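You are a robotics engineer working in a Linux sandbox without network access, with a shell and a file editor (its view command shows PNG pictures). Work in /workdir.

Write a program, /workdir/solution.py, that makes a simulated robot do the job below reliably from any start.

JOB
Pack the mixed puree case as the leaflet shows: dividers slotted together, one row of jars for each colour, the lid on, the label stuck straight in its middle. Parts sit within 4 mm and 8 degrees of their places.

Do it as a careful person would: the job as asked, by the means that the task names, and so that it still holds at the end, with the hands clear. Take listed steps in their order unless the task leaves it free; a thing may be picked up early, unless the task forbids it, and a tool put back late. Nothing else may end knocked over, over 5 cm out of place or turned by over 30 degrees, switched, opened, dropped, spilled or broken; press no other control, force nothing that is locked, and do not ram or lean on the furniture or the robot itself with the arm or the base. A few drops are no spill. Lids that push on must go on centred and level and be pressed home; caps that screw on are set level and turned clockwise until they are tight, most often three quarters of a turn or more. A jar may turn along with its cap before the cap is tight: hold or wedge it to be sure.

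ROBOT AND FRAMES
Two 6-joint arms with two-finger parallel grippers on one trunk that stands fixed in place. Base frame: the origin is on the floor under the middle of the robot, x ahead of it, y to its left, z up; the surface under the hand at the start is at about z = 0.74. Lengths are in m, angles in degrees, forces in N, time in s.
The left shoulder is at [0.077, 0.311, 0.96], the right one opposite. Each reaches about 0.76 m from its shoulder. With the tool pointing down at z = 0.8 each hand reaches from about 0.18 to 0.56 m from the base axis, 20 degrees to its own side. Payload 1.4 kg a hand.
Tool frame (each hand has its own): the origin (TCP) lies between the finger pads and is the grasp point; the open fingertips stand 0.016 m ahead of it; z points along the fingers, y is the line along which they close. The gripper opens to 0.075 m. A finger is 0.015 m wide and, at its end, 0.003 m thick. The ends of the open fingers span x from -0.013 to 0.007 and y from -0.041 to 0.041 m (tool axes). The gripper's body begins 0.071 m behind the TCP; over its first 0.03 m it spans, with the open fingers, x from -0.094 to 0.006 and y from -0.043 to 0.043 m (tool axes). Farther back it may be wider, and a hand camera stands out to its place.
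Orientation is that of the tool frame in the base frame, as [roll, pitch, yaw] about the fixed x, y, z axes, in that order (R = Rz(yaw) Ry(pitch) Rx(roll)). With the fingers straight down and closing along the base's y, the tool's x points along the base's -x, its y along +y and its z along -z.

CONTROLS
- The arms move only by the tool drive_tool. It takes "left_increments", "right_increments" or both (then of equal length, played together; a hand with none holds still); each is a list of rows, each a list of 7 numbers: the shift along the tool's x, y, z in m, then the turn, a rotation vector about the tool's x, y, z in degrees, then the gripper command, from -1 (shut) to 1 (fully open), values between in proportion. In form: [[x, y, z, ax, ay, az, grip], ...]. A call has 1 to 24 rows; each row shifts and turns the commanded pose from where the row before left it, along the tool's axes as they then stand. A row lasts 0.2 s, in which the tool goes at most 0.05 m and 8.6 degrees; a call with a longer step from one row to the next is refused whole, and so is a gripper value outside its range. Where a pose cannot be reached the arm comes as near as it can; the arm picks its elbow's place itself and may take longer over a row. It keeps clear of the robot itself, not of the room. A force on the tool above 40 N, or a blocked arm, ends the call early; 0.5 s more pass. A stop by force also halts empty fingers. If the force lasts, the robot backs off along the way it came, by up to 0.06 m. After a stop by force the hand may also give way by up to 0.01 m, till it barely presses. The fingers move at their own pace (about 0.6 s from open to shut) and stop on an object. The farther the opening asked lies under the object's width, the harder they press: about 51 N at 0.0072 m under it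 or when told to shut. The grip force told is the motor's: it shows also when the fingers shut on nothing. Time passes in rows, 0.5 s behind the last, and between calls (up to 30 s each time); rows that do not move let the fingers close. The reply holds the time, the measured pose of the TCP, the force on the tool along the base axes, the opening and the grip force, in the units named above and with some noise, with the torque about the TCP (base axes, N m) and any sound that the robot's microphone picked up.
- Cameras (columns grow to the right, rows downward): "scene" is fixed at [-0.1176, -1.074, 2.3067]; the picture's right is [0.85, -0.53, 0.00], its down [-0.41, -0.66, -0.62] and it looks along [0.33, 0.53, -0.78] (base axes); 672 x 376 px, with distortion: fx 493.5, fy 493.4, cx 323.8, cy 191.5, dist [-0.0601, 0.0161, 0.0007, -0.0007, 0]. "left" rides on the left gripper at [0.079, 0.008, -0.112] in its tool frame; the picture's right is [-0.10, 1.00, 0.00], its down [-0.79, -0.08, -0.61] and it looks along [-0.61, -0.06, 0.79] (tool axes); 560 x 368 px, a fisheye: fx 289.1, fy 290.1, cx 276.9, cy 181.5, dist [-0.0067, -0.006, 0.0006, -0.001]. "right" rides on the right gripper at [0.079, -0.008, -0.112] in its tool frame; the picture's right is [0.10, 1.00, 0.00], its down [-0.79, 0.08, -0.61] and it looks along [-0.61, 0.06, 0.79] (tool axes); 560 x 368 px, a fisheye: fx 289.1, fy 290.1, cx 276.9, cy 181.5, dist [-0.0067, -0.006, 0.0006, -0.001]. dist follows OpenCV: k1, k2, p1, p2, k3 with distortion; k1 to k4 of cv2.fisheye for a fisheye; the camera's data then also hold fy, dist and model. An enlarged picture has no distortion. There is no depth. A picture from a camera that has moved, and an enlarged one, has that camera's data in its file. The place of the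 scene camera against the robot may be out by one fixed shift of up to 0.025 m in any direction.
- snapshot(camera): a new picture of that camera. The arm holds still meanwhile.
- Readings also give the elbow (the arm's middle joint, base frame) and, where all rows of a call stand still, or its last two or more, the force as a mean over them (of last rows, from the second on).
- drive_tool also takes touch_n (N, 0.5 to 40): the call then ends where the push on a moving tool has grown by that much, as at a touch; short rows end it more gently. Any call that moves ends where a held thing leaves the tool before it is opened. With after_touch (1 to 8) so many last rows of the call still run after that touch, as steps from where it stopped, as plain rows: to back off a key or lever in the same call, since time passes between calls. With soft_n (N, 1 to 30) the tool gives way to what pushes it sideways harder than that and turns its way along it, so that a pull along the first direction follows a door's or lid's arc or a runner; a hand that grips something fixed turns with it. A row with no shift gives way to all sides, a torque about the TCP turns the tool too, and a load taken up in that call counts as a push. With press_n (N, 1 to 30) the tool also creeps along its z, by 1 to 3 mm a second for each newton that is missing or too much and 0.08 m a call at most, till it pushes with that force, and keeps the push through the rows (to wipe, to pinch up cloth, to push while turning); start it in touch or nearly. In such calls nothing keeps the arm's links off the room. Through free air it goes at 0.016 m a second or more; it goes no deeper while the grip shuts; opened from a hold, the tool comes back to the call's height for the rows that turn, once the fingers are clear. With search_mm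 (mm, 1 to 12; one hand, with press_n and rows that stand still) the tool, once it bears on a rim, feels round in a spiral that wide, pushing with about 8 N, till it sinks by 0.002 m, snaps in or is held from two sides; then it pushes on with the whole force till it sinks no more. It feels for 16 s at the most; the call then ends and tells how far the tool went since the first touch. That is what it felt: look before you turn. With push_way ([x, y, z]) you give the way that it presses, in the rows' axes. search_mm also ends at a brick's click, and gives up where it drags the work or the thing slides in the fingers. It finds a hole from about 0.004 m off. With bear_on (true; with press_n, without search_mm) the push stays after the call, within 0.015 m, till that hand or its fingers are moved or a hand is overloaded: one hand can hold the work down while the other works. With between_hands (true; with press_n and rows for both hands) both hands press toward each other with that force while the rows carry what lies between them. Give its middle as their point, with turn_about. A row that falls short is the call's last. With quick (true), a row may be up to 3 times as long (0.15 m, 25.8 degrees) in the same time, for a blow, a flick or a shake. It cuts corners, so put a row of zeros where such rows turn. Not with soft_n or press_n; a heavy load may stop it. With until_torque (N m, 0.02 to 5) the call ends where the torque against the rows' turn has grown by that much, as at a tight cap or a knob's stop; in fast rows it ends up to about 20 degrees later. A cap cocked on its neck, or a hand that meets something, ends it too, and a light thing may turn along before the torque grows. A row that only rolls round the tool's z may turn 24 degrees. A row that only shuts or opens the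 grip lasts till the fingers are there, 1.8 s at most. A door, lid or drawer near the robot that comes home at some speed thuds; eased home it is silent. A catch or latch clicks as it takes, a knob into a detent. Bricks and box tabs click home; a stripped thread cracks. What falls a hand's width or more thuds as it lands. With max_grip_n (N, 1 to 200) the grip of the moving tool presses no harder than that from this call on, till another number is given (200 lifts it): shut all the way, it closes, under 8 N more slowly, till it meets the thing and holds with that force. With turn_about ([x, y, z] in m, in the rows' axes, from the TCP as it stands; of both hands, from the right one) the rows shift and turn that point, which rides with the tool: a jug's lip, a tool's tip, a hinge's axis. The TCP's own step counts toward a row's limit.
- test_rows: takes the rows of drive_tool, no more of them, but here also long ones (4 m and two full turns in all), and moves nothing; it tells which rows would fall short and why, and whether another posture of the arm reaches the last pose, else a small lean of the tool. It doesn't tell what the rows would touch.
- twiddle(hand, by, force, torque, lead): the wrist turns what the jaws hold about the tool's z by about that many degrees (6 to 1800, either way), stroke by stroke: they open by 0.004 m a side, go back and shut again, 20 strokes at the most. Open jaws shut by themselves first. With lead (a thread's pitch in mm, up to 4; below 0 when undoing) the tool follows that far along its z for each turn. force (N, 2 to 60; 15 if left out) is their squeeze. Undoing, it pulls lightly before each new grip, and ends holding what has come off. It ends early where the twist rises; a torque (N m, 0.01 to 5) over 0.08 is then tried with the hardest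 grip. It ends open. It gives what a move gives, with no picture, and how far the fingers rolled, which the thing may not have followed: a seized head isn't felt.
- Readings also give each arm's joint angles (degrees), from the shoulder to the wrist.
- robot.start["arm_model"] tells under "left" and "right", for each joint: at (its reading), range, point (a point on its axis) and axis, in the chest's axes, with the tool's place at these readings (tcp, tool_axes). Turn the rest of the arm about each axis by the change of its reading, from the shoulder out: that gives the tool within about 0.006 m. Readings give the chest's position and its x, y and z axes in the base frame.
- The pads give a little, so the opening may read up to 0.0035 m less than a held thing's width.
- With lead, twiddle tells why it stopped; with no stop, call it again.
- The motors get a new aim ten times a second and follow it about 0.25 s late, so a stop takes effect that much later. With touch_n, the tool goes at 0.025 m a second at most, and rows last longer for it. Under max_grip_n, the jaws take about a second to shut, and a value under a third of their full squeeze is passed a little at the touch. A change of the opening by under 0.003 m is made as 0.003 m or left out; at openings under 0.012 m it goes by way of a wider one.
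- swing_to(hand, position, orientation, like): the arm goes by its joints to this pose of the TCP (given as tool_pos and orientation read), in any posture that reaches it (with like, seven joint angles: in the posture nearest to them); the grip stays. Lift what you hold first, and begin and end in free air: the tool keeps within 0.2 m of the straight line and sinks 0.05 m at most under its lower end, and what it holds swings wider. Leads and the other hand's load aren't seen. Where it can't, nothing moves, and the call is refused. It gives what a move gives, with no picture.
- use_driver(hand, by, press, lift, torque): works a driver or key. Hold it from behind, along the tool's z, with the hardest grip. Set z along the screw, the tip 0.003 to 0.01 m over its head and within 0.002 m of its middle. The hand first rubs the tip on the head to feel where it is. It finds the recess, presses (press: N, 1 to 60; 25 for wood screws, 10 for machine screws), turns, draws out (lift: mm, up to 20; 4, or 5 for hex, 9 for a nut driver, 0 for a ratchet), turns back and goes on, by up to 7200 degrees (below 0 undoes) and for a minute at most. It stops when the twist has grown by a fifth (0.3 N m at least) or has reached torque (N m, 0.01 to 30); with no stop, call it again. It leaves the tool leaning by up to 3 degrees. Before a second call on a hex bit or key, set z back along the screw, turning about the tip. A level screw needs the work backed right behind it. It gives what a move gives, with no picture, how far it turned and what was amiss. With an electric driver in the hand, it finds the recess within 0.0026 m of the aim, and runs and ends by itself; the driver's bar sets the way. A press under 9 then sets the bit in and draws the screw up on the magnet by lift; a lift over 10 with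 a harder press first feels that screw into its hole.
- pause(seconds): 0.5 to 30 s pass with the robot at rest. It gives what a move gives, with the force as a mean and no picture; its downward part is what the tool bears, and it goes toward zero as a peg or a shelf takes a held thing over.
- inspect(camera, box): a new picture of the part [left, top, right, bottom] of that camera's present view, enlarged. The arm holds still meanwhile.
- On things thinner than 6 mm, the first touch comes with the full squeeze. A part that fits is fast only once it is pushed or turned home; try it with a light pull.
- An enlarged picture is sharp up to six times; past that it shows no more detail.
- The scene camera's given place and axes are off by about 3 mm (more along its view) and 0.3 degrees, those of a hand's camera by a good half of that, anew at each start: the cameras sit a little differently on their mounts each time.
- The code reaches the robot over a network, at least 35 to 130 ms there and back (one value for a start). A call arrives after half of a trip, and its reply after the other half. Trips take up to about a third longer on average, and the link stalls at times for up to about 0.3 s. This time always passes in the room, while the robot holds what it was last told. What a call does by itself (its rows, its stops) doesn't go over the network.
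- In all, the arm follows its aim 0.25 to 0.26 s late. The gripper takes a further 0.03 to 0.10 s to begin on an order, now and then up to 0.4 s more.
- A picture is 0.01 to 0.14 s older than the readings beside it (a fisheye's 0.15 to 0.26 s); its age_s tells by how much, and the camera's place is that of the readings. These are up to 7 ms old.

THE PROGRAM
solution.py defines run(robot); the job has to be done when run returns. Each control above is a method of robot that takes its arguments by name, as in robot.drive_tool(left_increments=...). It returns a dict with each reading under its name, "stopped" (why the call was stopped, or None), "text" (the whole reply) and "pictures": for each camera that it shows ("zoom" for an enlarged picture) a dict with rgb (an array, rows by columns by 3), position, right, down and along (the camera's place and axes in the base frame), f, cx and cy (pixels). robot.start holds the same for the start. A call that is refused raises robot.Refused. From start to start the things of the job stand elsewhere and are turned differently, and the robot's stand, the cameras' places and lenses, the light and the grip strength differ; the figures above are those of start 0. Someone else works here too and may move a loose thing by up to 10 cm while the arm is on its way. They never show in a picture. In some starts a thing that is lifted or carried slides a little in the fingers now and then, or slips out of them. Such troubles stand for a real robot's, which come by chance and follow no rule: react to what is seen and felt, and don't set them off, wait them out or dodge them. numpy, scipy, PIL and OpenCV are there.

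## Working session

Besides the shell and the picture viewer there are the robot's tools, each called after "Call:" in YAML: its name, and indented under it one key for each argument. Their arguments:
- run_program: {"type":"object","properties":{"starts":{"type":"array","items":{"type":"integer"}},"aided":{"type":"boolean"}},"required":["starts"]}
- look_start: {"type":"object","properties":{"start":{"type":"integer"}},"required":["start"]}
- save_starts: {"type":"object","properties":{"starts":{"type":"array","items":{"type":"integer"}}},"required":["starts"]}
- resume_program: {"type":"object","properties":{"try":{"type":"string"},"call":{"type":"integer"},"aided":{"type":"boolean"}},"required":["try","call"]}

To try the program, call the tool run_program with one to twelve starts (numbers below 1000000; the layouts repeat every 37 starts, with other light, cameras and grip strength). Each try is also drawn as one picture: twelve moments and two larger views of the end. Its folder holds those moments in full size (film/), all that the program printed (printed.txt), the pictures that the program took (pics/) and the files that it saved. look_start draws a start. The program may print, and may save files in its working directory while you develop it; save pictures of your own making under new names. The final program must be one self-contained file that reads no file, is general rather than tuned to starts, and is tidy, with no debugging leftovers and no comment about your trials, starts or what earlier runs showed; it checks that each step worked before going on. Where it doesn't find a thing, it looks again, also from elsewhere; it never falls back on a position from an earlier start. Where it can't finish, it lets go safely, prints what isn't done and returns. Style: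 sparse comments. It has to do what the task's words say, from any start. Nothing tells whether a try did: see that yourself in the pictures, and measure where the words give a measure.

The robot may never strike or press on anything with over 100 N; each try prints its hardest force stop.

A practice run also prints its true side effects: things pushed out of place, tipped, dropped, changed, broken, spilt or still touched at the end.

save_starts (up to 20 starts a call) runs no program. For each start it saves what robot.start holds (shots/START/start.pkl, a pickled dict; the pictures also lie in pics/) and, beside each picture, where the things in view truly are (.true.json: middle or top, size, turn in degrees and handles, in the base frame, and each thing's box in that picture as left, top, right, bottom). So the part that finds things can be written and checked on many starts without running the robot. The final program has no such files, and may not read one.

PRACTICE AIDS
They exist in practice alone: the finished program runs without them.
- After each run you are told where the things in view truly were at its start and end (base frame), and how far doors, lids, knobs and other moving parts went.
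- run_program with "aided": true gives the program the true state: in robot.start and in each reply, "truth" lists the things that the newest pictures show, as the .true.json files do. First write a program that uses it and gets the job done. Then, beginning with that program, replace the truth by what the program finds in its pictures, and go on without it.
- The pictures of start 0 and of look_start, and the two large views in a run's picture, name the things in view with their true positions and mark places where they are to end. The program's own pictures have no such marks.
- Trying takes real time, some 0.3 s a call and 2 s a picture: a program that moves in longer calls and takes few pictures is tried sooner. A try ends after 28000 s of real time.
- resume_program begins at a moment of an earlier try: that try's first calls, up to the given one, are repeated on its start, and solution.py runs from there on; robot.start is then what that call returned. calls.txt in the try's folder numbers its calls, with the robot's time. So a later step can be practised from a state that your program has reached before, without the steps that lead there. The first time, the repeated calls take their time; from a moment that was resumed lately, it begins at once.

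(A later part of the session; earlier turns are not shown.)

```bash
cd /workdir/src; cat bench.py
```

```text
D = np.radians
TIP, TOE = pose([-.001, 0, .016]), pose([.006, 0, .016])
HALF_TURN = pose(R=rz(np.pi))
ROUGH = np.diag([.007, .007, .01, .04, .04, .05]) ** 2
TRUNK = block(-.3, .08, -.1, .1, 0, 1.6), block(-.3, .164, -.36, .36, 0, .86)
VIEWS = sorted((abs(dl) / 20 + abs(dt) / 40 + abs(dd) / .06 + (22 - off) / 12, dl, dt, dd, off) for dl in range(-25, 50, 5)
               for dt in range(-120, 121, 15) for dd in (0, -.04, .04, .08, .14, .2) for off in (22, 12))
WIDE = [(.28, .45, 1., 8, 8), (.44, .32, .99, 5, 10), (.28, .14, 1., -12, 8)]
MORE = [(.42, .46, .98, -45, 15), (.42, .12, .98, 35, 15), (.54, .3, .98, -15, 22), (.36, .3, 1., 50, 12), (.36, .3, 1., -50, 12)]


def yaw_of(T):
    return np.arctan2(T[1, 0], T[0, 0])


def radial(hand, P):
    return np.arctan2(P[1] - .3 * SIDE[hand], P[0] - .06)


def raised(T, by):
    return shifted(T, [0, 0, by])


def joint_path(hand, stops):
    path = []
    for p, q in zip(stops, stops[1:]):
        far = np.linalg.norm(fk(hand, q)[:3, 3] - fk(hand, p)[:3, 3])
        n = int(max(abs(q - p).max() / .09, far / .03)) + 2
        s = np.arange(1, n + 1) / n
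        path += [p + (q - p) * k for k in .5 * s + .5 * s * s * (3 - 2 * s)]


class Bench:
    """Knows where things are, and moves the arms among them."""

    def __init__(self, robot):
        self.robot = robot
        self.arms = {hand: Arm(robot, hand) for hand in SIDE}
        self.left, self.right = self.arms['left'], self.arms['right']
        self.left.partner, self.right.partner = self.right, self.left
        self.cal = Calibration(self.arms)
        self.strips = [Strip(i) for i in range(5)]
        self.case, self.rack, self.lid, self.label = Case(), Rack(self.strips), Lid(), Label()
        self.jars, self.standing, self.packed, self.strays, self.margin = [], [], {}, {}, .06
        self.surveyed = self.arranged = self.lid_on = self.closed = self.stuck = False
        self.troubles = 0

    def where(self, thing):
        if thing in self.packed:
            return self.where(self.case) @ self.packed[thing]
        if thing in self.strays:
            return self.strays[thing]
        if thing is self.case and self.closed:
            return raised(self.where(self.lid), TABLE - self.lid.z)
        if thing in self.rack.strips:
            return self.where(self.rack) @ thing.in_rack
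        return self.cal.place(thing.name)

    def stand(self, thing, T, spread=.008):
        self.cal.put(thing.name, pose([*T[:2, 3], thing.z], T[:3, :3]), spread, height=thing.lift)
        if thing not in self.standing:
            self.standing.append(thing)

    def room(self, arm, skip=(), alone=False, coming=()):
        """What is in a hand's way; with the other arm, also at its coming poses, unless alone."""
        things = self.standing + list(self.packed) + (self.rack.strips if self.rack in self.standing else [])
        things = [(t, self.where(t)) for t in things if t not in skip]
        blocks = [(T, s) for t, T in things if not isinstance(t, Jar) for s in t.solids]
        if 'label' in self.cal.slots:
            blocks.append((self.cal.place('label'), DISPENSER))
        blocks += [(pose(), solid) for solid in TRUNK] + [(T, t.hull) for t, T in self.strays.items() if t not in skip]
        other = arm.partner
        postures = [] if alone else [other.link()] + [other.solve(T)[0] for T in coming]
        balls = [ball for q in postures for ball in (*thinned(self.balls(other, q)), *arm_balls(other.hand, q))]
        return Room(blocks, [T[:3, 3] for t, T in things if isinstance(t, Jar)], balls)

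    def balls(self, arm, q):
        own = hand_balls(arm.hand, round(arm.opening * 1000))
        if arm.held:
            own = np.r_[own, carry(arm.in_hand, outline_balls(arm.held.solids))]
        return carry(true_tool(arm.hand, q, arm.err), own)

    def gap(self, arm, room, q):
        balls = self.balls(arm, q)
        return min(room.gap(np.r_[balls, arm_balls(arm.hand, q)]), shoulder_gap(arm.hand, balls))

    def leeway(self, arm, room, T, opening):
        balls = carry(T, hand_balls(arm.hand, round(opening * 1000)))
        return min(room.gap(balls), shoulder_gap(arm.hand, balls))

    def fits(self, arm, room, T, opening, margin):
        return self.leeway(arm, room, T, opening) > margin

    def allows(self, arm, room, T, opening, margin):
        if not (self.reaches(arm, T) and self.fits(arm, room, T, opening, margin)):
            return False
        return room.gap(arm_balls(arm.hand, arm.solve(T)[0])) > margin

    def reaches(self, arm, T, rise=0., margin=None):
        margin = margin or self.margin
        return arm.solve(T)[1] > margin and (not rise or arm.solve(raised(T, rise))[1] > margin)

    def tight(self):
        """A copy that plans up to the joints' limits."""
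        trial = copy(self)
        trial.margin = .005
        return trial

    def take(self, arm, thing):
        T = inv(arm.tool()) @ self.where(thing)
        if isinstance(thing, Jar):
            T[1, 3] -= apply(T, [0, 0, .062])[1]
        arm.held, arm.in_hand, arm.first = thing, T, (self.picture(arm), T)

    def measure_held(self, shot):
        arm = shot.arm
        T = arm.held.held(arm.first[0], shot, arm.first[1])
        if T is not None:
            arm.in_hand = T
        return T is not None

    def line_up(self, arm):
        """Measure the held thing and the case in one picture; else the other hand looks for the case."""
        shot, other = self.picture(arm), arm.partner
        self.measure_held(shot)
        spread = self.cal.P.copy()
        self.cal.loosen('case')
        if not self.check(shot, self.case, .6):
            self.cal.P = spread
            seen = self.check(self.look(other, self.where(self.case)[:3, 3] + [0, 0, .06], .3, 0, 40), self.case, .45)
            self.park(other)
            if not seen:
                raise Trouble('the case is not where it was')

    def feel_down(self, arm, goal, heights, point, offsets, step=.004):
        """Lower goal(height, offset) from the first height past the second to the third; gives the offset that went in."""
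        start, past, end = heights
        for k, offset in enumerate(offsets):
            arm.line(goal(start, offset), .004)
            arm.settle(goal(start, offset), .001, point, 3 * (k > 0))
            now = arm.sink(lambda height: goal(height, offset), start, end, point, step)
            if now < past:
                return offset
            LOG('note', 'caught', arm.held.name, now, np.multiply(offset, 1e3))
            start = now + .007
            arm.line(goal(start, offset), .003)
        raise Caught(f'the {arm.held.name} is caught on its way')

    def let_go(self, arm, opening):
        arm.held = None
        arm.fingers(opening, rows=3)

    def put_back(self, arm):
        """Set the held thing down by the way it came."""
        free, *way = arm.came
        self.travel(arm, way[-1])
        arm.through(way[::-1], .005)
        self.let_go(arm, arm.opening + .016)
        arm.line(free, .006)

    def touches(self, arms, points, depth):
        """The ways in which a hand reaches some points with its fingertips, the steepest first."""
        for turn, tilt, arm in product((0, 30, -30, 60, -60, 90, -90), (16, 24, 32, 40, 48, 56), arms):
            R = aim(radial(arm.hand, np.mean(points, 0)) + D(turn), D(tilt))
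            poses = [pose(P, R) @ inv(TOE) for P in points]
            if all(self.reaches(arm, raised(T, -depth), depth + .04) for T in poses):
                yield arm, poses

    def press(self, points, depth, drag=(0, 0, 0)):
        """Press on some points with shut fingers."""
        arm, poses = next(self.touches((self.right, self.left), points, depth), (None, None))
        if arm is None:
            raise Trouble('no hand reaches the place to press on')
        self.park(arm.partner)
        arm.fingers(0, 20)
        self.travel(arm, raised(poses[0], .03))
        for T in poses:
            arm.line(raised(T, .008), .008)
            arm.through([raised(T, -depth), shifted(raised(T, -depth), drag)], .003, 3)
            LOG('press', arm.miss(T, TOE[:3, 3])[0] * 1e3)
            arm.line(raised(arm.tool(), .01), .004)
        arm.line(raised(arm.tool(), .03), .008)
        arm.fingers(.075)

    def travel(self, arm, T):
        """Go to a pose by the joints, round whatever is in the way."""
        if not arm.synced:
            arm.sync()
        (b, space), a, A = arm.solve(T), arm.link(), arm.tool()
        if space < -.05:
            raise Trouble('a pose is out of reach')
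        room = self.room(arm)
        need = min(.02, self.gap(arm, room, a) - .002, self.gap(arm, room, b) - .002)
        yaw = (a[0] + b[0]) / 2
        hub = pose([.06 + .34 * np.cos(yaw), .3 * SIDE[arm.hand] + .34 * np.sin(yaw), .98], aim(yaw, .4))
        straight = [pose(A[:3, 3] + s * (T - A)[:3, 3], between(A, T, s)[:3, :3]) for s in np.arange(1, 7) / 7]

        def routes():
            for rise, middle in product((0, .04, .08, .12), ([], [hub], straight)):
                vias = [raised(P, rise) for P in [A][:rise > 0] + middle + [T][:rise > 0]]
                yield joint_path(arm.hand, [a] + [q for q, space in map(arm.solve, vias) if space > 0] + [b])
            rng = np.random.default_rng(0)
            for _ in range(150):
                bow = np.sin(np.linspace(0, np.pi, len(best) + 1))[1:, None] ** rng.uniform(.6, 1.5) * rng.normal(0, .12, 6)
                yield np.clip(best + bow, np.minimum(LO + .05, best), np.maximum(np.minimum(HI - .05, FOLDED), best))
        best, widest = None, -1
        for path in routes():
            gap = min(self.gap(arm, room, q) for q in path)
            if gap > widest:
                best, widest = path, gap
            if widest >= need:
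                break
        if widest < min(need, .004) - .002:
            raise Trouble('there is no free way for the arm')
        arm.follow(best, still=2)

    def post(self, arm, x, y, z, heading, tilt):
        side = SIDE[arm.hand]
        return pose([x, y * side, z], aim(D(heading) * side, D(tilt)))

    def park(self, arm):
        T = arm.came[-1] if arm.held in (self.lid, self.label) else self.post(arm, *WIDE[0])
        if np.linalg.norm(arm.tool()[:3, 3] - T[:3, 3]) > .03:
            self.travel(arm, T)

    def withdraw(self, arm):
        """Lift a hand straight up until it is clear of everything."""
        for _ in range(6):
            T = raised(arm.tool(), .025)
            if self.gap(arm, self.room(arm, alone=True), arm.link()) > .02 or not self.reaches(arm, T):
                return
            room = self.room(arm)
            if ball_gap(thinned(self.balls(arm, arm.solve(T)[0])), room.balls) < .02:
                return
            arm.line(T, .008)

    def picture(self, arm):
        return Shot(self.robot.snapshot(camera=arm.hand)['pictures'][arm.hand], arm)

    def viewpoints(self, arm, P, dist, turn, lean, coming=()):
        """Free poses that show a point from about that distance, side and slant, the best first, with their costs."""
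        room = self.room(arm, coming=coming)
        for cost, dl, dt, dd, off in VIEWS:
            h, l = radial(arm.hand, P) + D(turn + dt), D(lean + dl)
            R = aim(h, l - D(off))
            eye = P - (dist + dd) * np.array([np.sin(l) * np.cos(h), np.sin(l) * np.sin(h), -np.cos(l)])
            T = pose(eye - R @ arm.mount[:3, 3], R)
            if l < D(63) and min(T[2, 3], eye[2] - .01) > .855 and self.allows(arm, room, T, .075, .022) and room.shows(eye, P):
                yield cost, T

    def viewpoint(self, *view):
        for _, T in self.viewpoints(*view):
            return T
        raise Trouble('there is nowhere to look from')

    def look(self, arm, P, dist=.24, turn=0, lean=30):
        self.travel(arm, self.viewpoint(arm, np.asarray(P), dist, turn, lean))
        return self.picture(arm)

    def check(self, shot, thing, share=None, cover=None):
        """Whether the picture shows a standing thing where it should be; refines all that is known."""
        T, cov = self.cal.expect(shot, thing.name)
        fit = fit_thing(shot, thing, T, 2 * cov, self.room(shot.arm, [thing], True) if isinstance(thing, Jar) else cover)
        ok = bool(fit) and fit['share'] > (share or thing.least) and fit['odd'] < thing.odd
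        LOG('check', shot.hand, thing.name, fit)
        if ok:
            self.cal.learn(shot, thing.name, fit)
        return ok

    def spot(self, thing, shots):
        """Find a thing anew in some pictures; at first only round where it has stood."""
        known = thing.name in self.cal.slots
        near = self.where(thing)[:2, 3] if known and self.troubles < 2 else None
        found = [(v, T, shot) for shot in shots for v, T in search(shot, thing.level, thing.pattern, D(thing.yaws), near)]
        fits = []
        for value, T, shot in sorted(found, key=lambda f: -f[0])[:7]:
            T = pose([*T[:2, 3], thing.z], T[:3, :3])
            if known and T[:3, 0] @ self.where(thing)[:3, 0] < 0:
                T = T @ HALF_TURN
            fit = fit_thing(shot, thing, inv(shot.camera()) @ T, ROUGH) if value > thing.likely else None
            LOG('spot', shot.hand, thing.name, fit, value, T)
            if fit and fit['share'] > thing.share:
                fits.append((fit['share'] + value / 2, T, shot, fit))
        if fits:
            _, T, shot, fit = max(fits, key=lambda f: f[0])
            self.stand(thing, T, .03)
            if np.linalg.norm(fit['T'][:3, 3]) < thing.near:
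                self.cal.learn(shot, thing.name, fit)
        return bool(fits)

    def seek(self, arm, thing, shots):
        """Find a thing in the given pictures, else from other places."""
        if self.spot(thing, shots):
            return
        for view in WIDE + MORE:
            self.travel(arm, self.post(arm, *view))
            if self.spot(thing, [self.picture(arm)]):
                return
        raise Trouble(f'the {thing.name} is not to be seen')

    def confirm(self, arm, thing, shot):
        if not self.check(shot, thing):
            self.cal.loosen(thing.name, .007, .05)
            if not self.check(shot, thing, thing.share):
                self.seek(arm, thing, [shot])

    def tour(self, arm, views):
        shots = []
        for view in views:
            self.travel(arm, self.post(arm, *view))
            shots.append(self.picture(arm))
        return shots

    def circle(self, arm, thing, views):
        shots = []
        for turn, lean, dist in views:
            shots.append(self.look(arm, [*self.where(thing)[:2, 3], thing.level], dist, turn, lean))
            self.confirm(arm, thing, shots[-1])
        return shots

    def stand_by(self, eye, thing, point, view, coming):
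        """Confirm a thing's place from where the other hand's coming work at a point of it can be watched."""
        eye.fingers(.075)
        self.cal.loosen(thing.name)
        for _ in range(3):
            T = self.viewpoint(eye, apply(self.where(thing), point), *view, coming())
            if np.linalg.norm(difference(eye.tool(), T)[:3]) < .03:
                break
            self.travel(eye, T)
            self.confirm(eye, thing, self.picture(eye))

    def count_jars(self, shots):
        """List the jars that stand on the table."""
        self.standing = [t for t in self.standing if not isinstance(t, Jar)]
        for colour in Jar.HUES:
            free = [jar for jar in self.jars if jar.colour == colour and jar not in self.packed]
            for value, p, _ in find_jars(shots, colour, 10):
                covered = any((abs(apply(inv(self.where(t)), [*p, 0])[:2]) < [.125, .095]).all()
                              for t in (self.lid, self.case) if t in self.standing)
                if free and value > .55 and not covered:
                    self.stand(free[0], pose([*p, TABLE]))
                    near = sorted(shots, key=lambda s: np.linalg.norm(s.camera()[:2, 3] - p))
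                    if sum(self.check(shot, free[0], .62) for shot in near) > (value < .75):
                        free.pop(0)
                    else:
                        self.standing.remove(free[0])
        return all(jar in self.standing or jar in self.packed for jar in self.jars)

    def survey(self):
        left, right = self.left, self.right
        self.jars = [Jar(colour, i) for colour in Jar.HUES for i in range(4)]
        seen_left = self.tour(left, WIDE[::-1])
        wide = self.tour(right, WIDE)
        left.mount, right.mount = true_mount(seen_left), true_mount(wide)
        self.seek(right, self.case, wide)
        close = self.circle(right, self.case, [(0, 28, .26), (55, 28, .24), (-50, 28, .24), (0, 48, .22), (15, 20, .19)])
        for shot in wide:
            self.check(shot, self.case)
        self.seek(right, self.rack, wide)
        close += self.circle(right, self.rack, [(0, 30, .22)])
        self.seek(right, self.lid, wide + close[-1:])
        self.park(right)
        seen_left += self.circle(left, self.case, [(0, 45, .28), (-40, 45, .28), (35, 35, .26)])
        for shot in seen_left[:3]:
            self.check(shot, self.case)
        seen_left += self.tour(left, MORE[:2])
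        self.seek(left, self.label, seen_left)
        seen_left += self.circle(left, self.label, [(0, 35, .18)])
        shots = wide + close + seen_left
        if not self.count_jars(shots):
            shots += self.tour(left, MORE[2:])
            self.count_jars(shots)
        self.park(left)
        C = self.where(self.case)
        self.far_side = np.sign(C[0, 1] + .3 * C[1, 1])
        self.ground = np.array([self.where(t)[:2, 3] for t in self.standing])
        self.surveyed = True
```

```bash
cd /workdir/src; cat strips.py shift.py job.py
```

```text
SIDEWAYS = (0, .0025, -.0025, .005, -.005)


class Dividers(Bench):
    """Takes the strips from their rack and slots them into the case."""

    def seat(self, strip):
        c = self.case
        if strip.long:
            return pose([0, (strip.index - .5) * c.PITCH, c.FLOOR + strip.h])
        return pose([(strip.index - 3) * c.PITCH, 0, c.FLOOR + strip.h], rz(np.pi / 2))

    def strip_seats(self, strip, G):
        """The strip's poses in the case that a hand at G on it can reach, the best first."""
        arm, C = self.right, self.where(self.case)
        seats = [T for T in (self.seat(strip), self.seat(strip) @ HALF_TURN) if self.reaches(arm, C @ T @ G, .09)
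                 and self.fits(arm, self.room(arm, [strip], True), C @ T @ G, .012, .003)]
        return sorted(seats, key=lambda T: -arm.solve(raised(C @ T @ G, .05))[1])

    def plan_strip(self, strip):
        """The hand's poses on a strip that also reach its place, the best first."""
        arm, start = self.right, self.where(strip)
        room = self.room(arm, [strip], alone=True)
        options = [(abs(tilt - 13) / 15 + back / .04, tilt, back) for tilt in range(0, 51, 5)
                   for back in ((.016, .0285, .04, .075) if strip.long else (.005, .057))]
        for (rise, margin), (_, tilt, back) in product(((.085, .06), (.045, .01)), sorted(options)):
            G = pose([-back, 0, -.017], aim(0, D(tilt))) @ inv(TIP)
            if not self.strip_seats(strip, G):
                continue
            grips = [F @ G for F in (pose(), HALF_TURN)
                     if self.reaches(arm, start @ F @ G, rise, margin) and self.fits(arm, room, start @ F @ G, .02, .003)]
            if grips:
                return sorted(grips, key=lambda G: -arm.solve(start @ G)[1])
        return []

    def fetch_strip(self, strip):
        arm = self.right
        arm.fingers(.075)
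        self.confirm(arm, self.rack, self.look(arm, self.where(strip)[:3, 3], .2, 0, 28))
        grips = self.plan_strip(strip)
        if not grips:
            raise Trouble(f'the place of the {strip.name} is out of reach')
        G = grips[0]
        arm.fingers(.02)
        self.travel(arm, raised(self.where(strip) @ G, .04))
        if not self.check(self.picture(arm), self.rack, .35):
            raise Trouble('the rack is not where it was')
        T = self.where(strip) @ G
        arm.line(T, .008)
        arm.settle(T, .0012)
        if not .001 < arm.fingers(0, 50, 4) < .005:
            arm.fingers(.02)
            raise Trouble(f'the fingers missed the {strip.name}')
        self.take(arm, strip)
        self.rack.strips.remove(strip)
        rise = .075 if self.reaches(arm, T, .08, .01) else .04
        arm.came = [raised(T, .04), T, raised(T, rise)]
        arm.line(raised(arm.tool(), rise), .012)

    def slot_strip(self, strip):
        """Dip the near end in, move it to its wall, then level the strip and lower it."""
        arm, rim = self.right, self.case.H - self.case.FLOOR
        seat = max((self.seat(strip) @ F for F in (pose(), HALF_TURN)),
                   key=lambda T: arm.solve(raised(self.where(self.case) @ T @ inv(arm.in_hand), .05))[1])
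        near = np.sign(arm.in_hand[0, 0])
        corner = pose([near * strip.a, 0, -strip.h])

        def goal(height, side=0., out=.0005, lean=0.):
            T = self.where(self.case) @ seat @ corner @ pose([near * out, side, height], ry(near * lean))
            return T @ inv(corner) @ inv(arm.in_hand)

        def dipped(height, side=0., out=-.0015):
            return goal(height, side, out, .014 / (2 * strip.a))
        self.travel(arm, dipped(rim + .016))
        self.line_up(arm)
        point = apply(arm.in_hand, corner[:3, 3])
        side = self.feel_down(arm, dipped, (rim + .008, rim - .002, rim - .005), point, SIDEWAYS, .003)
        arm.through([dipped(rim - .007, side, .0025), goal(rim - .011, side, .002)], .003)
        self.feel_down(arm, goal, (rim - .012, .01, 0), arm.in_hand[:3, 3], SIDEWAYS)
        self.let_go(arm, .014)
        self.packed[strip] = seat
        self.cal.loosen('case')
        arm.line(raised(arm.tool(), .07), .012)

    def seated(self, strip):
        """Whether the strip is seen standing in its grooves; it is pressed down if not."""
        arm = self.right
        arm.fingers(.075)
        for turn in (0, 40, -40):
            shot = self.look(arm, self.where(self.case)[:3, 3] + [0, 0, .06], .22, turn, 25)
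            self.confirm(arm, self.case, shot)
            T = self.where(self.case) @ self.seat(strip)
            if strip.shows_top(shot, T, .0015):
                return True
            if strip.shows_top(shot, raised(T, .008), .006):
                self.press(apply(T, [[x * strip.a, 0, 0] for x in (-.4, .4)]), .003)
        return False

    def find_strip(self, strip):
        """A strip that has left the fingers stands in its rack again, or in its grooves."""
        shot = self.look(self.right, self.where(self.rack)[:3, 3] + [0, 0, .05], .2, 0, 28)
        if strip.shows_top(shot, self.where(self.rack) @ strip.in_rack, .002):
            self.rack.strips.insert(0, strip)
        elif self.seated(strip):
            self.packed[strip] = self.seat(strip)
        else:
            raise Trouble(f'the {strip.name} is neither in its rack nor in its place')

    def pack_strip(self):
        strip = next(s for s in self.strips if s not in self.packed)
        if strip in self.rack.strips:
            self.fetch_strip(strip)
        if not self.right.held:
            return self.find_strip(strip)
        self.slot_strip(strip)
        if not self.seated(strip):
            del self.packed[strip]
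            raise Trouble(f'the {strip.name} is not seen in its place')


WALL_JAWS = .016
STANDARDS = (7, .11, 1.9), (99, .075, 50)


def wall_grips():
    """The hand's poses on the top of the case's walls."""
    c = Case
    places = [(x, (c.B + c.OUTER[1]) / 2, 0) for x in (0, -c.PITCH, c.PITCH, -.09, .09)]
    places += [((c.A + c.OUTER[0]) / 2, y, np.pi / 2) for y in (0, -c.PITCH / 2, c.PITCH / 2, -.06, .06)]
    for (x, y, heading), F, back, tilt in product(places, (pose(), HALF_TURN), (0, np.pi), D([16, 5, 28, 40])):
        yield F @ pose([x, y, c.H - .013], aim(heading + back, tilt)) @ inv(TIP)


class Shifting(Labelling):
    """Slides the case a little where the hands can't do all the work at its place."""

    def imagine(self, case, gone=()):
        """A copy of what is known, with the case at another pose and some things gone from the table."""
        trial = copy(self)
        trial.cal, trial.packed = copy(self.cal), dict(self.packed)
        trial.standing = [thing for thing in self.standing if thing not in gone]
        trial.cal.x, trial.cal.P = self.cal.x.copy(), self.cal.P.copy()
        trial.cal.put('case', case)
        return trial

    def loaded(self):
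        return sum(thing.weight for thing in self.packed) > .4

    def can_pick(self, jar, gone=()):
        P = self.where(jar)[:3, 3]
        return any(any(self.holds(arm, self.room(arm, [jar, *gone], True), P, WIDE_JAWS + .004)) for arm in self.arms.values())

    def shadowed(self, case, spare=0.):
        """The jars that the case would keep the hands from, at a pose or that much nearer to them."""
        jars = []
        for jar in self.standing:
            way = (self.where(jar) - case)[:3, 3]
            if isinstance(jar, Jar) and np.linalg.norm(way) < .3:
                trial = self.imagine(shifted(case, spare * way / np.linalg.norm(way)))
                trial.margin += 5 * spare
                if not trial.can_pick(jar) and self.can_pick(jar, [self.case, *self.packed]):
                    jars.append(jar)
        return jars

    def workable(self, case, lid_holds, margin, strain, gone=()):
        """Whether all that is left to do can be done with the case at that pose."""
        trial, arm = self.imagine(case, self.jars), self.right
        trial.margin = margin
        if arm.held is self.lid:
            if not trial.lid_put(lid_paths(arm.in_hand), trial.room(arm, alone=True), strain):
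                return False
        elif not any(trial.lid_plans(lid_holds, strain)):
            return False
        trial.standing = [thing for thing in self.standing if thing not in gone]
        for strip in self.strips:
            if strip in self.rack.strips and not trial.plan_strip(strip):
                return False
            if arm.held is strip and not trial.strip_seats(strip, inv(arm.in_hand)):
                return False
            trial.packed[strip] = self.seat(strip)
        trial = trial.imagine(case, self.jars)
        for colour in Jar.HUES:
            jars = [jar for jar in self.jars if jar.colour == colour and jar not in self.packed]
            trial.packed.update(zip(jars, self.open_cells(colour)))
            for jar in jars:
                cell = trial.packed.pop(jar)
                if not any(trial.puts(cell)):
                    return False
                trial.packed[jar] = cell
        return any(trial.label_plans(raised(case, Case.H + Lid.WALL)))

    def in_the_way(self, case):
        """The things that the case would meet on its way to a pose."""
        balls = np.concatenate([carry(between(self.where(self.case), case, s), outline_balls(Case.solids)) for s in (.25, .5, .75, 1)])
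        met = []
        for thing in self.standing:
            T = self.where(thing)
            if isinstance(thing, Jar):
                if np.hypot(*(balls[:, :2] - T[:2, 3]).T).min() < .04:
                    met.append(thing)
            elif thing is not self.case:
                if (abs(apply(inv(T), balls[:, :3])[:, :2]) < thing.GROUND).all(1).any():
                    met.append(thing)
        return met

    def plan_shift(self, budget, *demands):
        """The nearest pose of the case that suits, the jars in its way, and a hand's grip to slide it by."""
        C, turns = self.where(self.case), [0] if self.loaded() else range(-24, 25, 8)
        steps = np.array([0, .015, .03, .044, .06, .08, .1, .125, .15, .18])
        moves = [(np.hypot(dx, dy) / .04 + 1.5 * (np.hypot(dx, dy) > .045) + abs(turn) / 25, dx, dy, turn) for turn in turns
                 for dx in np.r_[steps, -steps[1:]] for dy in (0, .03, -.03, .06, -.06, .1, -.1)]
        best, deadline = (budget, None), time.process_time() + 90
        for cost, dx, dy, turn in sorted(moves)[1:]:
            if cost > best[0] or time.process_time() > deadline:
                break
            T = pose(C[:3, 3] + [dx, dy, 0], rz(D(turn)) @ C[:3, :3])
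            met = self.in_the_way(T)
            if cost + len(met) < best[0] and all(isinstance(thing, Jar) for thing in met) and self.workable(T, *demands, met):
                met += [jar for jar in self.shadowed(T, .012) if jar not in met]
                if cost + len(met) < best[0] and self.plan_slide(T, met) and all(self.plan_clear(jar, T) for jar in met):
                    best = cost + len(met), (T, met)
        return best[1]

    def plan_slide(self, case, gone=()):
        """A free hand and its grip on a wall for sliding the case to a pose."""
        C, load, plans = self.where(self.case), sum(thing.weight for thing in self.packed), []
        way = (inv(C) @ case)[:3, 3]
        for arm in self.arms.values():
            rooms = [trial.room(arm, gone, True) for trial in (self, self.imagine(case))]
            for G in wall_grips() if not arm.held else ():
                if all(self.reaches(arm, T @ G, .04) and self.fits(arm, room, T @ G, WALL_JAWS, .001) for T, room in zip((C, case), rooms)):
                    lever = abs(np.cross(way, G[:3, 3])[2]) / (np.linalg.norm(way) + .001)
                    plans.append(((.3 + load) * lever / .03 + .2 / min(arm.solve(T @ G)[1] for T in (C, case)), arm, G))
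        return min(plans, key=lambda plan: plan[0])[1:] if plans else None

    def plan_clear(self, jar, case):
        """A way to stand a jar where the case won't meet it: hand, tilt, heading, spot and heading there."""
        picks, later = self.picks(jar), self.imagine(case)
        clear = {tuple(P) for P in later.free_spots(jar)}
        spots = [P for P in self.free_spots(jar) if picks and tuple(P) in clear]
        for P in sorted(spots, key=lambda P: np.linalg.norm(P - self.where(jar)[:3, 3])):
            there = self.picks(jar, P)
            ways = [(picks[key][0] + there[key][0], key) for key in picks if key in there and not key[0].held]
            if ways and later.picks(jar, P):
                key = min(ways, key=lambda way: way[0])[1]
                return *key, picks[key][1], P, there[key][1]
        return None

    def clear_jar(self, jar, case):
        plan = self.plan_clear(jar, case)
        if plan is None:
            raise Trouble(f'there is nowhere to put the {jar.name}')
        arm, tilt, heading, *there = plan
        LOG('clear', jar.name, there[0] * 1e3)
        self.lift_jar(arm, jar, heading, tilt)
        self.stand_jar(arm, jar, *there)

    def slide_case(self, case):
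        plan = self.plan_slide(case)
        if plan is None:
            raise Trouble('there is no way to slide the case')
        arm, G = plan
        self.park(arm.partner)
        self.cal.loosen('case')
        self.circle(arm, self.case, [(0, 33, .24)])
        C = self.where(self.case)
        LOG('note', 'slide', arm.hand, C, case, G)
        arm.fingers(WALL_JAWS)
        self.travel(arm, raised(C @ G, .04))
        if not self.check(self.picture(arm), self.case, .35):
            raise Trouble('the case is not where it was')
        C = self.where(self.case)
        arm.line(C @ G, .006)
        arm.settle(C @ G, .0015)
        learnt = arm.bias.copy(), arm.friction.copy()
        try:
            if not .001 < arm.fingers(0, 40, 4) < .012:
                raise Trouble('the fingers missed the wall of the case')
            lead = np.zeros(3)
            for _ in range(7):
                arm.line(shifted(case @ G, lead), .004)
                short = arm.miss(case @ G)[0] * [1, 1, 0]
                LOG('slid', arm.opening, short * 1e3, lead * 1e3)
                if np.linalg.norm(short) < .003 or short @ lead < 0:
                    break
                lead += short * min(1, .012 / np.linalg.norm(short))
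        finally:
            arm.bias, arm.friction = learnt
            arm.relax()
            arm.fingers(WALL_JAWS, rows=3)
            self.stand(self.case, arm.tool() @ inv(G))
        arm.line(raised(arm.tool(), .05), .008)
        arm.fingers(.075)
        self.circle(arm, self.case, [(0, 33, .26), (25, 28, .22)])
        self.park(arm)

    def unblock(self):
        """Move a jar aside that keeps the hands from all jars of the next colour."""
        jars = [jar for jar in self.jars if jar in self.standing]
        due = [jar for jar in jars if jar.colour == jars[0].colour]
        if not any(map(self.can_pick, due)):
            for jar, other in product(due, jars[len(due):]):
                if self.can_pick(jar, [other]) and self.can_pick(other):
                    return self.clear_jar(other, self.where(self.case))

    def arrange(self):
        """See to it that the case stands where the hands can finish it."""
        holds = self.lid_holds() if self.lid in self.standing else []
        for _ in range(4):
            case = self.where(self.case)
            standards, self.arranged = STANDARDS[self.arranged:], True
            for budget, margin, strain in standards:
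                if self.workable(case, holds, .07, 1.1 * strain) and not self.shadowed(case, .002):
                    return
                if plan := self.plan_shift(budget, holds, margin, strain):
                    break
            else:
                return
            case, jars = plan
            for jar in jars:
                self.clear_jar(jar, case)
            self.slide_case(case)


class Job(Righting):
    def get_clear(self):
        for arm in sorted(self.arms.values(), key=lambda arm: arm.tool()[2, 3], reverse=self.troubles % 3 < 2):
            self.withdraw(arm)
            self.park(arm)

    def look_again(self):
        free = [arm for arm in (self.right, self.left) if not arm.held]
        close, wide = [], []
        for arm in free:
            arm.fingers(.075)
            self.cal.loosen('case', .004, .03)
            close += self.circle(arm, self.case, [(0, 33, .26), (20, 25, .24)])
            if len(free) == 2:
                wide += self.tour(arm, WIDE + MORE[:2] if self.troubles < 3 else WIDE + MORE)
            self.park(arm)
        if wide:
            self.count_cells(close)
            self.count_jars(close + wide)
            self.find_strays(close + wide)

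    def take_stock(self):
        """Look at whatever is unknown or may have changed, and make room for the work."""
        if self.troubles:
            self.get_clear()
        if self.lid_on:
            return
        if self.surveyed:
            self.look_again()
        else:
            self.survey()
        if not self.strays:
            self.arrange()
        if not (self.strays or self.left.held or self.right.held):
            self.unblock()

    def undone(self):
        parts = [thing.name for thing in self.strips + self.jars if thing not in self.packed]
        return parts + ['lid'] * (not self.closed) + ['label'] * (not self.stuck)

    def next_step(self):
        if any(isinstance(arm.held, Jar) for arm in self.arms.values()):
            return self.unload_jar
        if self.strays and not self.right.held:
            return self.right_jar
        if any(strip not in self.packed for strip in self.strips):
            return self.pack_strip
        if any(jar not in self.packed for jar in self.jars):
            return self.pack_jar
        return self.stick_label if self.closed else self.close_case

    def attempt(self, step):
        """Run a step; gives what went wrong, if anything."""
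        try:
            step()
        except (RuntimeError, ValueError, LookupError, TypeError, cv2.error, self.robot.Refused) as why:
            LOG('note', 'trouble', str(why) if isinstance(why, Trouble) else traceback.format_exc())
            return str(why) or 'an unforeseen fault'
        return None

    def work(self):
        """Take the steps in their order; after trouble, take stock and go on. Gives the reason for giving up."""
        why, fewest = not self.surveyed, 99
        for _ in range(90):
            LOG('state', self)
            why = why and self.attempt(self.take_stock) or self.attempt(self.next_step())
            if self.stuck:
                return None
            if why:
                self.troubles += 1
            elif len(self.undone()) < fewest:
                self.troubles, fewest = 0, len(self.undone())
            if self.troubles > 6:
                return why
        return 'the work does not get on'

    def finish(self):
        """Set down what is held, and take both hands away."""
        for self.troubles in range(3):
            self.attempt(self.get_clear)
            for arm in self.arms.values():
                if arm.held:
                    self.attempt(lambda: self.put_back(arm))
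            if not (self.attempt(self.get_clear) or self.left.held or self.right.held):
                return


def run(robot):
    job = Job(robot)
    LOG('job', job)
    why = job.work()
    job.finish()
    if why:
        print(f'Not done: {", ".join(job.undone())}. Gave up because {why}.')
```

```bash
cd /workdir/src; cat jars.py lid.py
```

```text
PAD = pose([-.004, 0, .008])
TILTS = (8, 16, 24, 32, 40, 48, 56, 64)
WIDE_JAWS, EASED_JAWS = .064, .048
AROUND = np.array([(0, 0), (3.5, 0), (-3.5, 0), (0, 3), (0, -3), (6.5, 0), (-6.5, 0)]) / 1000


def on_cap(P, heading, tilt):
    """The hand's pose on the cap of a jar that stands at P."""
    lowest = 1 / max(cos(D(tilt)) / .008, abs(sin(D(tilt))) / .01)
    return pose(np.add(P, [0, 0, .0562 + lowest]), aim(heading, D(tilt))) @ inv(PAD)


def held_tilt(in_hand):
    return atan2(-in_hand[0, 2], -in_hand[2, 2])


def carrying(in_hand, P, heading, lean=0.):
    """The hand's pose that has a held jar's foot at P, the jar leaning toward the heading."""
    R = aim(heading, held_tilt(in_hand) - lean)
    return pose(P - R @ in_hand[:3, 3], R)


class Jars(Dividers):
    """Carries the jars into their cells, by way of the table where no one arm can."""

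    def cells(self, colour):
        c = self.case
        row = self.far_side * (1 - list(Jar.HUES).index(colour))
        return [pose([(i - 1.5) * c.PITCH, row * c.PITCH, c.FLOOR]) for i in range(4)]

    def holds(self, arm, room, P, opening, drops=(0,), rise=.095):
        """For each tilt, the best way to hold a jar at P: its cost, heading and height."""
        for tilt in TILTS if np.hypot(P[0] - .06, P[1] - .3 * SIDE[arm.hand]) < .73 else ():
            best = 9,
            for turn in sorted(range(-90, 91, 10), key=abs):
                heading = radial(arm.hand, P) + D(turn)
                T = on_cap(P, heading, tilt)
                cost = abs(turn) / 90 + abs(tilt - 16) / 30
                if cost > best[0] or not self.reaches(arm, T, rise):
                    continue
                for drop in drops:
                    gap = self.leeway(arm, room, raised(T, drop), opening)
                    if gap > .0008:
                        best = min(best, (cost + drop / .006 + .003 / gap, heading, drop))
            if len(best) == 3:
                yield (arm, tilt), best

    def picks(self, jar, P=None):
        P = self.where(jar)[:3, 3] if P is None else P
        return dict(way for arm in self.arms.values() for way in self.holds(arm, self.room(arm, [jar], True), P, WIDE_JAWS + .004))

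    def puts(self, cell):
        P = (self.where(self.case) @ cell)[:3, 3]
        for arm in (self.right, self.left):
            yield from self.holds(arm, self.room(arm, alone=True), P, EASED_JAWS - .002, np.arange(0, .019, .003), .09)

    def free_spots(self, jar):
        """Clear places on the table, well inside the ground that the job's things stood on."""
        room = self.room(self.left, [jar], True)
        hull = ConvexHull(self.ground).equations
        spots = [np.array([x, y, TABLE]) for x in np.arange(.25, .63, .025) for y in np.arange(-.45, .5, .025)]
        return [P for P in spots if (hull[:, :2] @ P[:2] + hull[:, 2]).max() < 0
                and room.gap(np.array([[*P[:2], z, .0255] for z in (.75, .79)]), 0) > .035]

    def plan_detour(self, jar, picks, puts):
        """A spot where one hold can set the jar down and another can take it on."""
        def rough(P):
            return min(max(np.hypot(P[0] - .06, P[1] - .3 * SIDE[arm.hand]), .38) for arm, _ in picks) ** 2 + \
                min(max(np.hypot(P[0] - .06, P[1] - .3 * SIDE[arm.hand]), .38) for arm, _ in puts) ** 2
        plans = []
        for P in sorted(self.free_spots(jar), key=rough)[:40:2]:
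            there = self.picks(jar, P)
            first, second = [[(ways[k][0] + there[k][0], k) for k in ways if k in there] for ways in (picks, puts)]
            if first and second:
                cost, key = min(first, key=lambda way: way[0])
                plans.append((cost + min(way[0] for way in second), key, P, there[key][1]))
            if len(plans) == 4:
                break
        return min(plans, key=lambda plan: plan[0])[1:] if plans else None

    def lift_jar(self, arm, jar, heading, tilt):
        def grip(shot, share):
            self.cal.loosen(jar.name)
            if not self.check(shot, jar, share):
                raise Trouble(f'the {jar.name} is not where it was')
            return on_cap(self.where(jar)[:3, 3], heading, tilt)
        self.park(arm.partner)
        arm.fingers(WIDE_JAWS)
        P = self.where(jar)[:3, 3]
        shot = self.look(arm, P + [0, 0, .05], .19, np.degrees(heading - radial(arm.hand, P)), min(tilt + 25, 60))
        self.travel(arm, raised(grip(shot, .55), .035))
        arm.line(raised(grip(self.picture(arm), .4), .002), .008)
        T = grip(self.picture(arm), .4)
        arm.settle(T, .0015)
        LOG('on cap', arm.miss(T)[0] * 1e3)
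        width = arm.fingers(0, 50, 4)
        LOG('width', width)
        if not .04 < width < .047:
            arm.fingers(WIDE_JAWS, rows=3)
            raise Trouble(f'the fingers missed the cap of the {jar.name}')
        self.take(arm, jar)
        self.standing.remove(jar)
        arm.came = [raised(T, .04), T, raised(T, .09)]
        arm.line(raised(arm.tool(), .09), .012)

    def cell_jar(self, arm, jar, cell, heading, drop):
        def goal(height, offset=(0, 0)):
            return carrying(arm.in_hand, apply(self.where(self.case) @ cell, [*offset, height]), heading)
        self.travel(arm, goal(.088))
        inward = -np.sign(cell[:2, 3]) * (abs(cell[:2, 3]) > .05)
        around = AROUND @ rz(yaw_of(self.where(self.case)) - heading)[:2, :2]
        for offsets in (around[:3], around):
            self.line_up(arm)
            try:
                self.feel_down(arm, goal, (.08, .066, .063), arm.in_hand[:3, 3], offsets + .002 * inward)
                self.feel_down(arm, goal, (.06, max(drop + .003, .018), drop), arm.in_hand[:3, 3], offsets - .001 * inward)
                break
            except Caught:
                arm.line(goal(.088), .006)
        else:
            raise Trouble(f'the {jar.name} does not go into its cell')
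        self.packed[jar] = cell
        self.let_go(arm, EASED_JAWS)
        self.cal.loosen('case')
        arm.line(raised(arm.tool(), .06), .01)
        shot = self.look(arm, self.where(jar)[:3, 3] + [0, 0, .068], .24, 0, 30)
        self.confirm(arm, self.case, shot)
        if not jar.shows_cap(shot, self.where(jar)):
            raise Trouble(f'the {jar.name} is not seen in its cell')

    def stand_jar(self, arm, jar, P, heading):
        self.travel(arm, carrying(arm.in_hand, P + [0, 0, .088], heading))
        self.measure_held(self.picture(arm))
        arm.through([carrying(arm.in_hand, P + [0, 0, z], heading) for z in (.012, -.001)], .007)
        self.let_go(arm, WIDE_JAWS)
        self.stand(jar, pose(P))
        arm.line(raised(arm.tool(), .06), .01)
        if not self.check(self.picture(arm), jar, .55):
            raise Trouble(f'the {jar.name} does not stand where it was put')

    def open_cells(self, colour):
        return [c for c in self.cells(colour) if not any(np.allclose(c, T) for T in self.packed.values())]

    def count_cells(self, shots):
        """Bring the list of packed jars in line with the caps that are seen in the cells."""
        for colour in Jar.HUES:
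            jars = [jar for jar in self.jars if jar.colour == colour and jar not in (self.left.held, self.right.held)]
            known = [self.packed.pop(jar) for jar in jars if jar in self.packed]
            jars.sort(key=lambda jar: jar in self.standing)
            for cell in self.cells(colour):
                seen = {jars[0].shows_cap(shot, self.where(self.case) @ cell) for shot in shots} if jars else {False}
                if True in seen or (False not in seen and any(np.allclose(cell, T) for T in known)):
                    self.packed[jars.pop(0)] = cell
        self.standing = [thing for thing in self.standing if thing not in self.packed]

    def pack_jar(self):
        """Bring the next jar into its row, or a step nearer to it."""
        colour = next(jar.colour for jar in self.jars if jar not in self.packed)
        jars = [jar for jar in self.standing if isinstance(jar, Jar) and jar.colour == colour]
        if not jars:
            raise Trouble(f'a {colour} jar is not to be seen')
        cells = self.open_cells(colour)
        picks, puts = [self.picks(jar) for jar in jars], [dict(self.puts(cell)) for cell in cells]
        best = [[min(((a[k][0] + b[k][0], k) for k in a if k in b), key=lambda way: way[0], default=(15, None))
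                 for b in puts] for a in picks]
        costs = np.array([[way[0] for way in row] for row in best])
        i, j = min(zip(*linear_sum_assignment(costs)), key=lambda pair: costs[pair] + 50 * (not picks[pair[0]]))
        key = best[i][j][1]
        if key:
            LOG('direct', jars[i].name, key[0].hand, key[1], picks[i][key], puts[j][key], cells[j][:2, 3] * 1e3)
            self.lift_jar(key[0], jars[i], picks[i][key][1], key[1])
            self.cell_jar(key[0], jars[i], cells[j], *puts[j][key][1:])
            return
        plan = picks[i] and puts[j] and self.plan_detour(jars[i], picks[i], puts[j])
        if not plan:
            raise Trouble(f'there is no way to bring the {jars[i].name} to its cell')
        key, P, heading = plan
        LOG('detour', jars[i].name, key[0].hand, key[1], P * 1e3)
        self.lift_jar(key[0], jars[i], picks[i][key][1], key[1])
        self.stand_jar(key[0], jars[i], P, heading)


LID_DEEP, DIPS = .017, D([12, 18, 24, 30, 36, 42])
IN_GRIP = np.diag([.004, .004, .004, .09, .05, .05]) ** 2


def on_skirt(hinge, turn, roll, dip=0., half=Lid.H / 2):
    """The hand's pose with the skirt's lower edge on its lower finger, dipped about that edge."""
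    return hinge @ pose(R=ry(dip) @ rz(turn)) @ pose([LID_DEEP, 0, half], pinch(0, 0, roll)) @ pose([.003, 0, -.016])


def lid_grips():
    """Places on the skirt's lower edge (x points inward) with the hand's turn and roll there."""
    lid, body = Room([(pose(), Lid.solids[0])], [], []), hand_balls('right', 40)
    for k, (a, b) in enumerate([(Lid.B, Lid.A), (Lid.A, Lid.B)] * 2):
        for along, turn, roll in product(np.linspace(.02 - b, b - .02, 2 * int(b / .03)), D(range(-45, 46, 15)), D([90, -90])):
            grip = pose(R=rz((k + 1) * np.pi / 2)) @ pose([-a, along, -Lid.H]), turn, roll
            if lid.gap(carry(on_skirt(*grip), body[body[:, 3] > 0]), -1) > .008:
                yield grip


def lid_jaws(dip):
    """The opening at which both fingers touch the level lid."""
    return (Lid.H + LID_DEEP * np.sin(dip)) / np.cos(dip)


def backed(T, by, up=0.):
    return shifted(T, [*-by * T[:2, 2] / np.hypot(*T[:2, 2]), up])


def lid_path(in_hand, turn, slope):
    """The hand's poses in the case's frame: beside it, over it, dipped, hooked, let down and drawn away."""
    corner = np.sign(inv(in_hand)[:2, 3])
    far = pose([*-corner * [Lid.A - Lid.WALL, Lid.B - Lid.WALL], -Lid.H])
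    lean = rotmat(slope * np.r_[corner[::-1] * [Lid.A, -Lid.B], 0] / np.hypot(Lid.A, Lid.B))
    poses = [turn @ pose([*-corner * np.add(Case.OUTER, out), Case.H + height], lean) @ inv(in_hand @ far)
             for height, out in ((.025, -.03), (.012, .005), (-.016, .005), (-.016, -.002), (-.025, -.002))]
    return np.array(poses + [backed(poses[-1], .035, .004)])


def lid_paths(in_hand):
    return [(turn, slope, lid_path(in_hand, turn, slope)) for slope in D([9, 11, 13, 16]) for turn in (pose(), HALF_TURN)]


class Closing(Jars):
    """Takes the lid by its edge, hooks the far corner on the case and lets it down."""

    def lid_put(self, paths, room, limit=99):
        """The easiest way to put the lid on: strain (about 1 if the joints are at ease), turn and slope."""
        arm, C, ways = self.right, self.where(self.case), []
        for turn, slope, path in paths:
            if self.reaches(arm, C @ path[4]):
                ease = [min(space / .14, (D(66) / (abs(q[4] - np.pi / 2) + .01)) ** 4) for q, space in map(arm.solve, C @ path)]
                ways.append((1 / max(min(*ease, D(11) / slope), .001) + slope, turn, slope, path))
        for strain, turn, slope, path in sorted(ways, key=lambda way: way[0]):
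            if strain < limit and all(self.allows(arm, room, T, .036, .001) for T in C @ path[::-1]):
                return strain, turn, slope
        return None

    def lid_approach(self, grip, dip):
        """The hand's poses: above and beside the skirt, level with it, round it."""
        L = self.where(self.lid)
        T, inward = L @ on_skirt(*grip, dip, lid_jaws(dip) / 2), (L @ grip[0])[:3, 0]
        return [shifted(T, [0, 0, up] - back * inward) for back, up in ((.03, .05), (.028, .002), (0, 0))]

    def lid_lift(self, grip, dip, slope):
        """The hand's poses that raise the lid's edge until the lid lies flat between the fingers."""
        poses = []
        for s in np.linspace(0, 1, 4):
            hinge = grip[0] @ pose([.16 * (1 - np.cos(s * slope)), 0, .16 * np.sin(s * slope)])
            poses.append(self.where(self.lid) @ on_skirt(hinge, *grip[1:], dip + s * (slope - dip), lid_jaws((1 - s) * dip) / 2))
        return poses + [raised(poses[-1], .05 + .1 * slope)]

    def lid_pick(self, room, grip):
        """The least dips of the hand for taking the lid by a grip and for carrying it off, or None."""
        for dip in DIPS:
            if all(self.allows(self.right, room, T, lid_jaws(dip) + .012, .002) for T in self.lid_approach(grip, dip)[::-1]):
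                for slope in DIPS:
                    if all(self.allows(self.right, room, T, .04, .002) for T in self.lid_lift(grip, dip, slope)):
                        return dip, slope
                return None
        return None

    def lid_holds(self):
        """The grips that the lid allows where it lies, with their paths to the case."""
        room = self.room(self.right, [self.lid, self.case, *self.strips, *self.jars], True)
        return [(grip, lid_paths(inv(on_skirt(*grip)))) for grip in lid_grips() if self.lid_pick(room, grip)]

    def lid_plans(self, holds, limit=99):
        """The ways to bring the lid: strain, grip and dips. A steep and skew pinch may turn the lid."""
        room = self.room(self.right, [self.lid], True)
        for grip, paths in holds:
            put = self.lid_put(paths, room, limit)
            dips = put and self.lid_pick(room, grip)
            if dips and (strain := max(put[0], sin(dips[0]) * sin(abs(grip[1])) / .13) + sum(dips) / 6) < limit:
                yield strain, grip, *dips

    def fetch_lid(self):
        arm = self.right
        self.park(self.left)
        arm.fingers(.075)
        self.stand(self.lid, self.where(self.lid), .002 if self.lid in self.standing else .01)
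        self.circle(arm, self.lid, [(20, 30, .28), (0, 40, .24)])
        plans = list(self.lid_plans(self.lid_holds())) or list(self.tight().lid_plans(self.tight().lid_holds()))
        if not plans:
            raise Trouble('there is no way to take the lid to the case')
        LOG('note', 'strain', min(plan[0] for plan in plans))
        self.lift_lid(*min(plans, key=lambda plan: plan[0])[1:])

    def lift_lid(self, grip, dip, slope):
        arm = self.right
        LOG('note', 'lid plan', self.where(self.lid) @ grip[0], np.degrees([*grip[1:], dip, slope]))
        arm.fingers(lid_jaws(dip) + .012)
        self.travel(arm, self.lid_approach(grip, dip)[0])
        if not self.check(self.picture(arm), self.lid, .4):
            raise Trouble('the lid is not where it was')
        _, beside, T = self.lid_approach(grip, dip)
        arm.line(beside, .008)
        arm.settle(beside, .0015)
        arm.line(T, .004)
        arm.settle(T, .0015)
        try:
            if arm.fingers(0, 9, 5) < .022:
                raise Trouble('the fingers missed the lid')
        except Trouble:
            arm.fingers(lid_jaws(dip) + .012, rows=3)
            arm.line(beside, .008)
            raise
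        LOG('pinched', arm.opening, lid_jaws(dip))
        path = self.lid_lift(grip, dip, slope)
        arm.held, arm.in_hand, arm.came = self.lid, inv(on_skirt(*grip)), [beside] + path
        self.standing.remove(self.lid)
        arm.through(path[1:-1], .006)
        arm.fingers(0, 25, 3)
        arm.line(path[-1], .01)

    def watch(self, arm, shot, spread):
        """Measure how a hand holds its thing, in a picture from the other hand."""
        fit = fit_thing(shot, arm.held, inv(shot.camera()) @ arm.tool() @ arm.in_hand, seen_from(arm.in_hand, spread))
        LOG('watch', arm.held.name, fit)
        if not fit or fit['share'] < .5:
            raise Trouble(f'the {arm.held.name} is not seen in the hand')
        arm.in_hand = inv(arm.tool()) @ shot.camera() @ fit['T']

    def put_lid(self):
        arm, eye = self.right, self.left
        way = self.tight().lid_put(lid_paths(arm.in_hand), self.room(arm, alone=True))
        if not way:
            raise Trouble('the lid does not reach the case')

        def goal(k):
            return self.where(self.case) @ lid_path(arm.in_hand, *way[1:])[k]
        corner = -np.sign(inv(arm.in_hand)[:3, 3]) * [Lid.A, Lid.B, 0]
        rise = .04 * self.reaches(arm, goal(0), .04)
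        self.stand_by(eye, self.case, (0, 0, .09), (.32, 0, 42), lambda: [raised(goal(0), rise), goal(4)])
        self.travel(arm, raised(goal(0), rise))
        shot = self.picture(eye)
        self.watch(arm, shot, IN_GRIP)
        rim, cover = Case(), Room([(arm.tool() @ arm.in_hand, Lid.solids[0])], [], [])
        rim.enough = 14
        if not self.check(shot, rim, .5, cover) and not self.troubles:
            raise Trouble('the case is not seen under the lid')
        try:
            arm.through([goal(0), goal(1)], .008)
            self.watch(arm, self.picture(eye), IN_GRIP / 9)
            arm.settle(goal(1), .002, apply(arm.in_hand, corner))
            for k in (2, 3, 4):
                arm.line(goal(k), .003)
                LOG('lid', k, arm.miss(goal(k), apply(arm.in_hand, corner))[0] * 1e3, arm.miss(goal(k))[0] * 1e3)
            self.let_go(arm, .036)
        finally:
            if not arm.held:
                self.lid.z = self.lid.level = TABLE + Case.H + Lid.WALL
                self.stand(self.lid, self.where(self.case), .003)
                self.lid_on = True
        arm.line(goal(5), .005)
        self.park(eye)
        self.withdraw(arm)

    def lid_corners(self):
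        """Places near the corners of the lid, as it lies on the case."""
        arm = self.right
        arm.fingers(.075)
        for turn in (0, 30, -30):
            shot = self.look(arm, self.where(self.lid)[:3, 3], .28, turn, 25)
            spread = np.diag([.005, .005, .009, .06, .05, .03]) ** 2
            fit = fit_thing(shot, self.lid, inv(shot.camera()) @ raised(self.where(self.lid), .006), spread)
            LOG('lid on', fit)
            if fit and fit['share'] > .7:
                L = shot.camera() @ fit['T']
                self.stand(self.lid, L, .003)
                return apply(L, [[x, y, 0] for x in (-.1, .1) for y in (-.07, .07)])
            self.spot(self.lid, [shot])
        raise Trouble('the lid is not seen on the case')

    def seat_lid(self):
        """Work the lid down where it rides high, then press it home."""
        self.park(self.left)
        for _ in range(5):
            corners = self.lid_corners()
            middle, heights = corners.mean(0), corners[:, 2] - self.lid.z
            LOG('corners', heights * 1e3, (middle - self.where(self.case)[:3, 3])[:2] * 1e3)
            if heights.max() < .004:
                self.press([middle], .014)
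                self.closed = self.lid_corners()[:, 2].max() < self.lid.z + .003
                if self.closed:
                    return
            else:
                high = corners[heights > heights.max() - .005].mean(0)
                drag = (self.where(self.case)[:3, 3] - middle + .14 * (high - middle)) * [1, 1, 0]
                self.press([(high + middle) / 2], .007, drag * min(1 + .002 / np.linalg.norm(drag), .05 / np.linalg.norm(drag)))
        raise Trouble('the lid does not go home')

    def close_case(self):
        if not self.lid_on:
            if not self.right.held:
                self.fetch_lid()
            self.put_lid()
        self.seat_lid()
```

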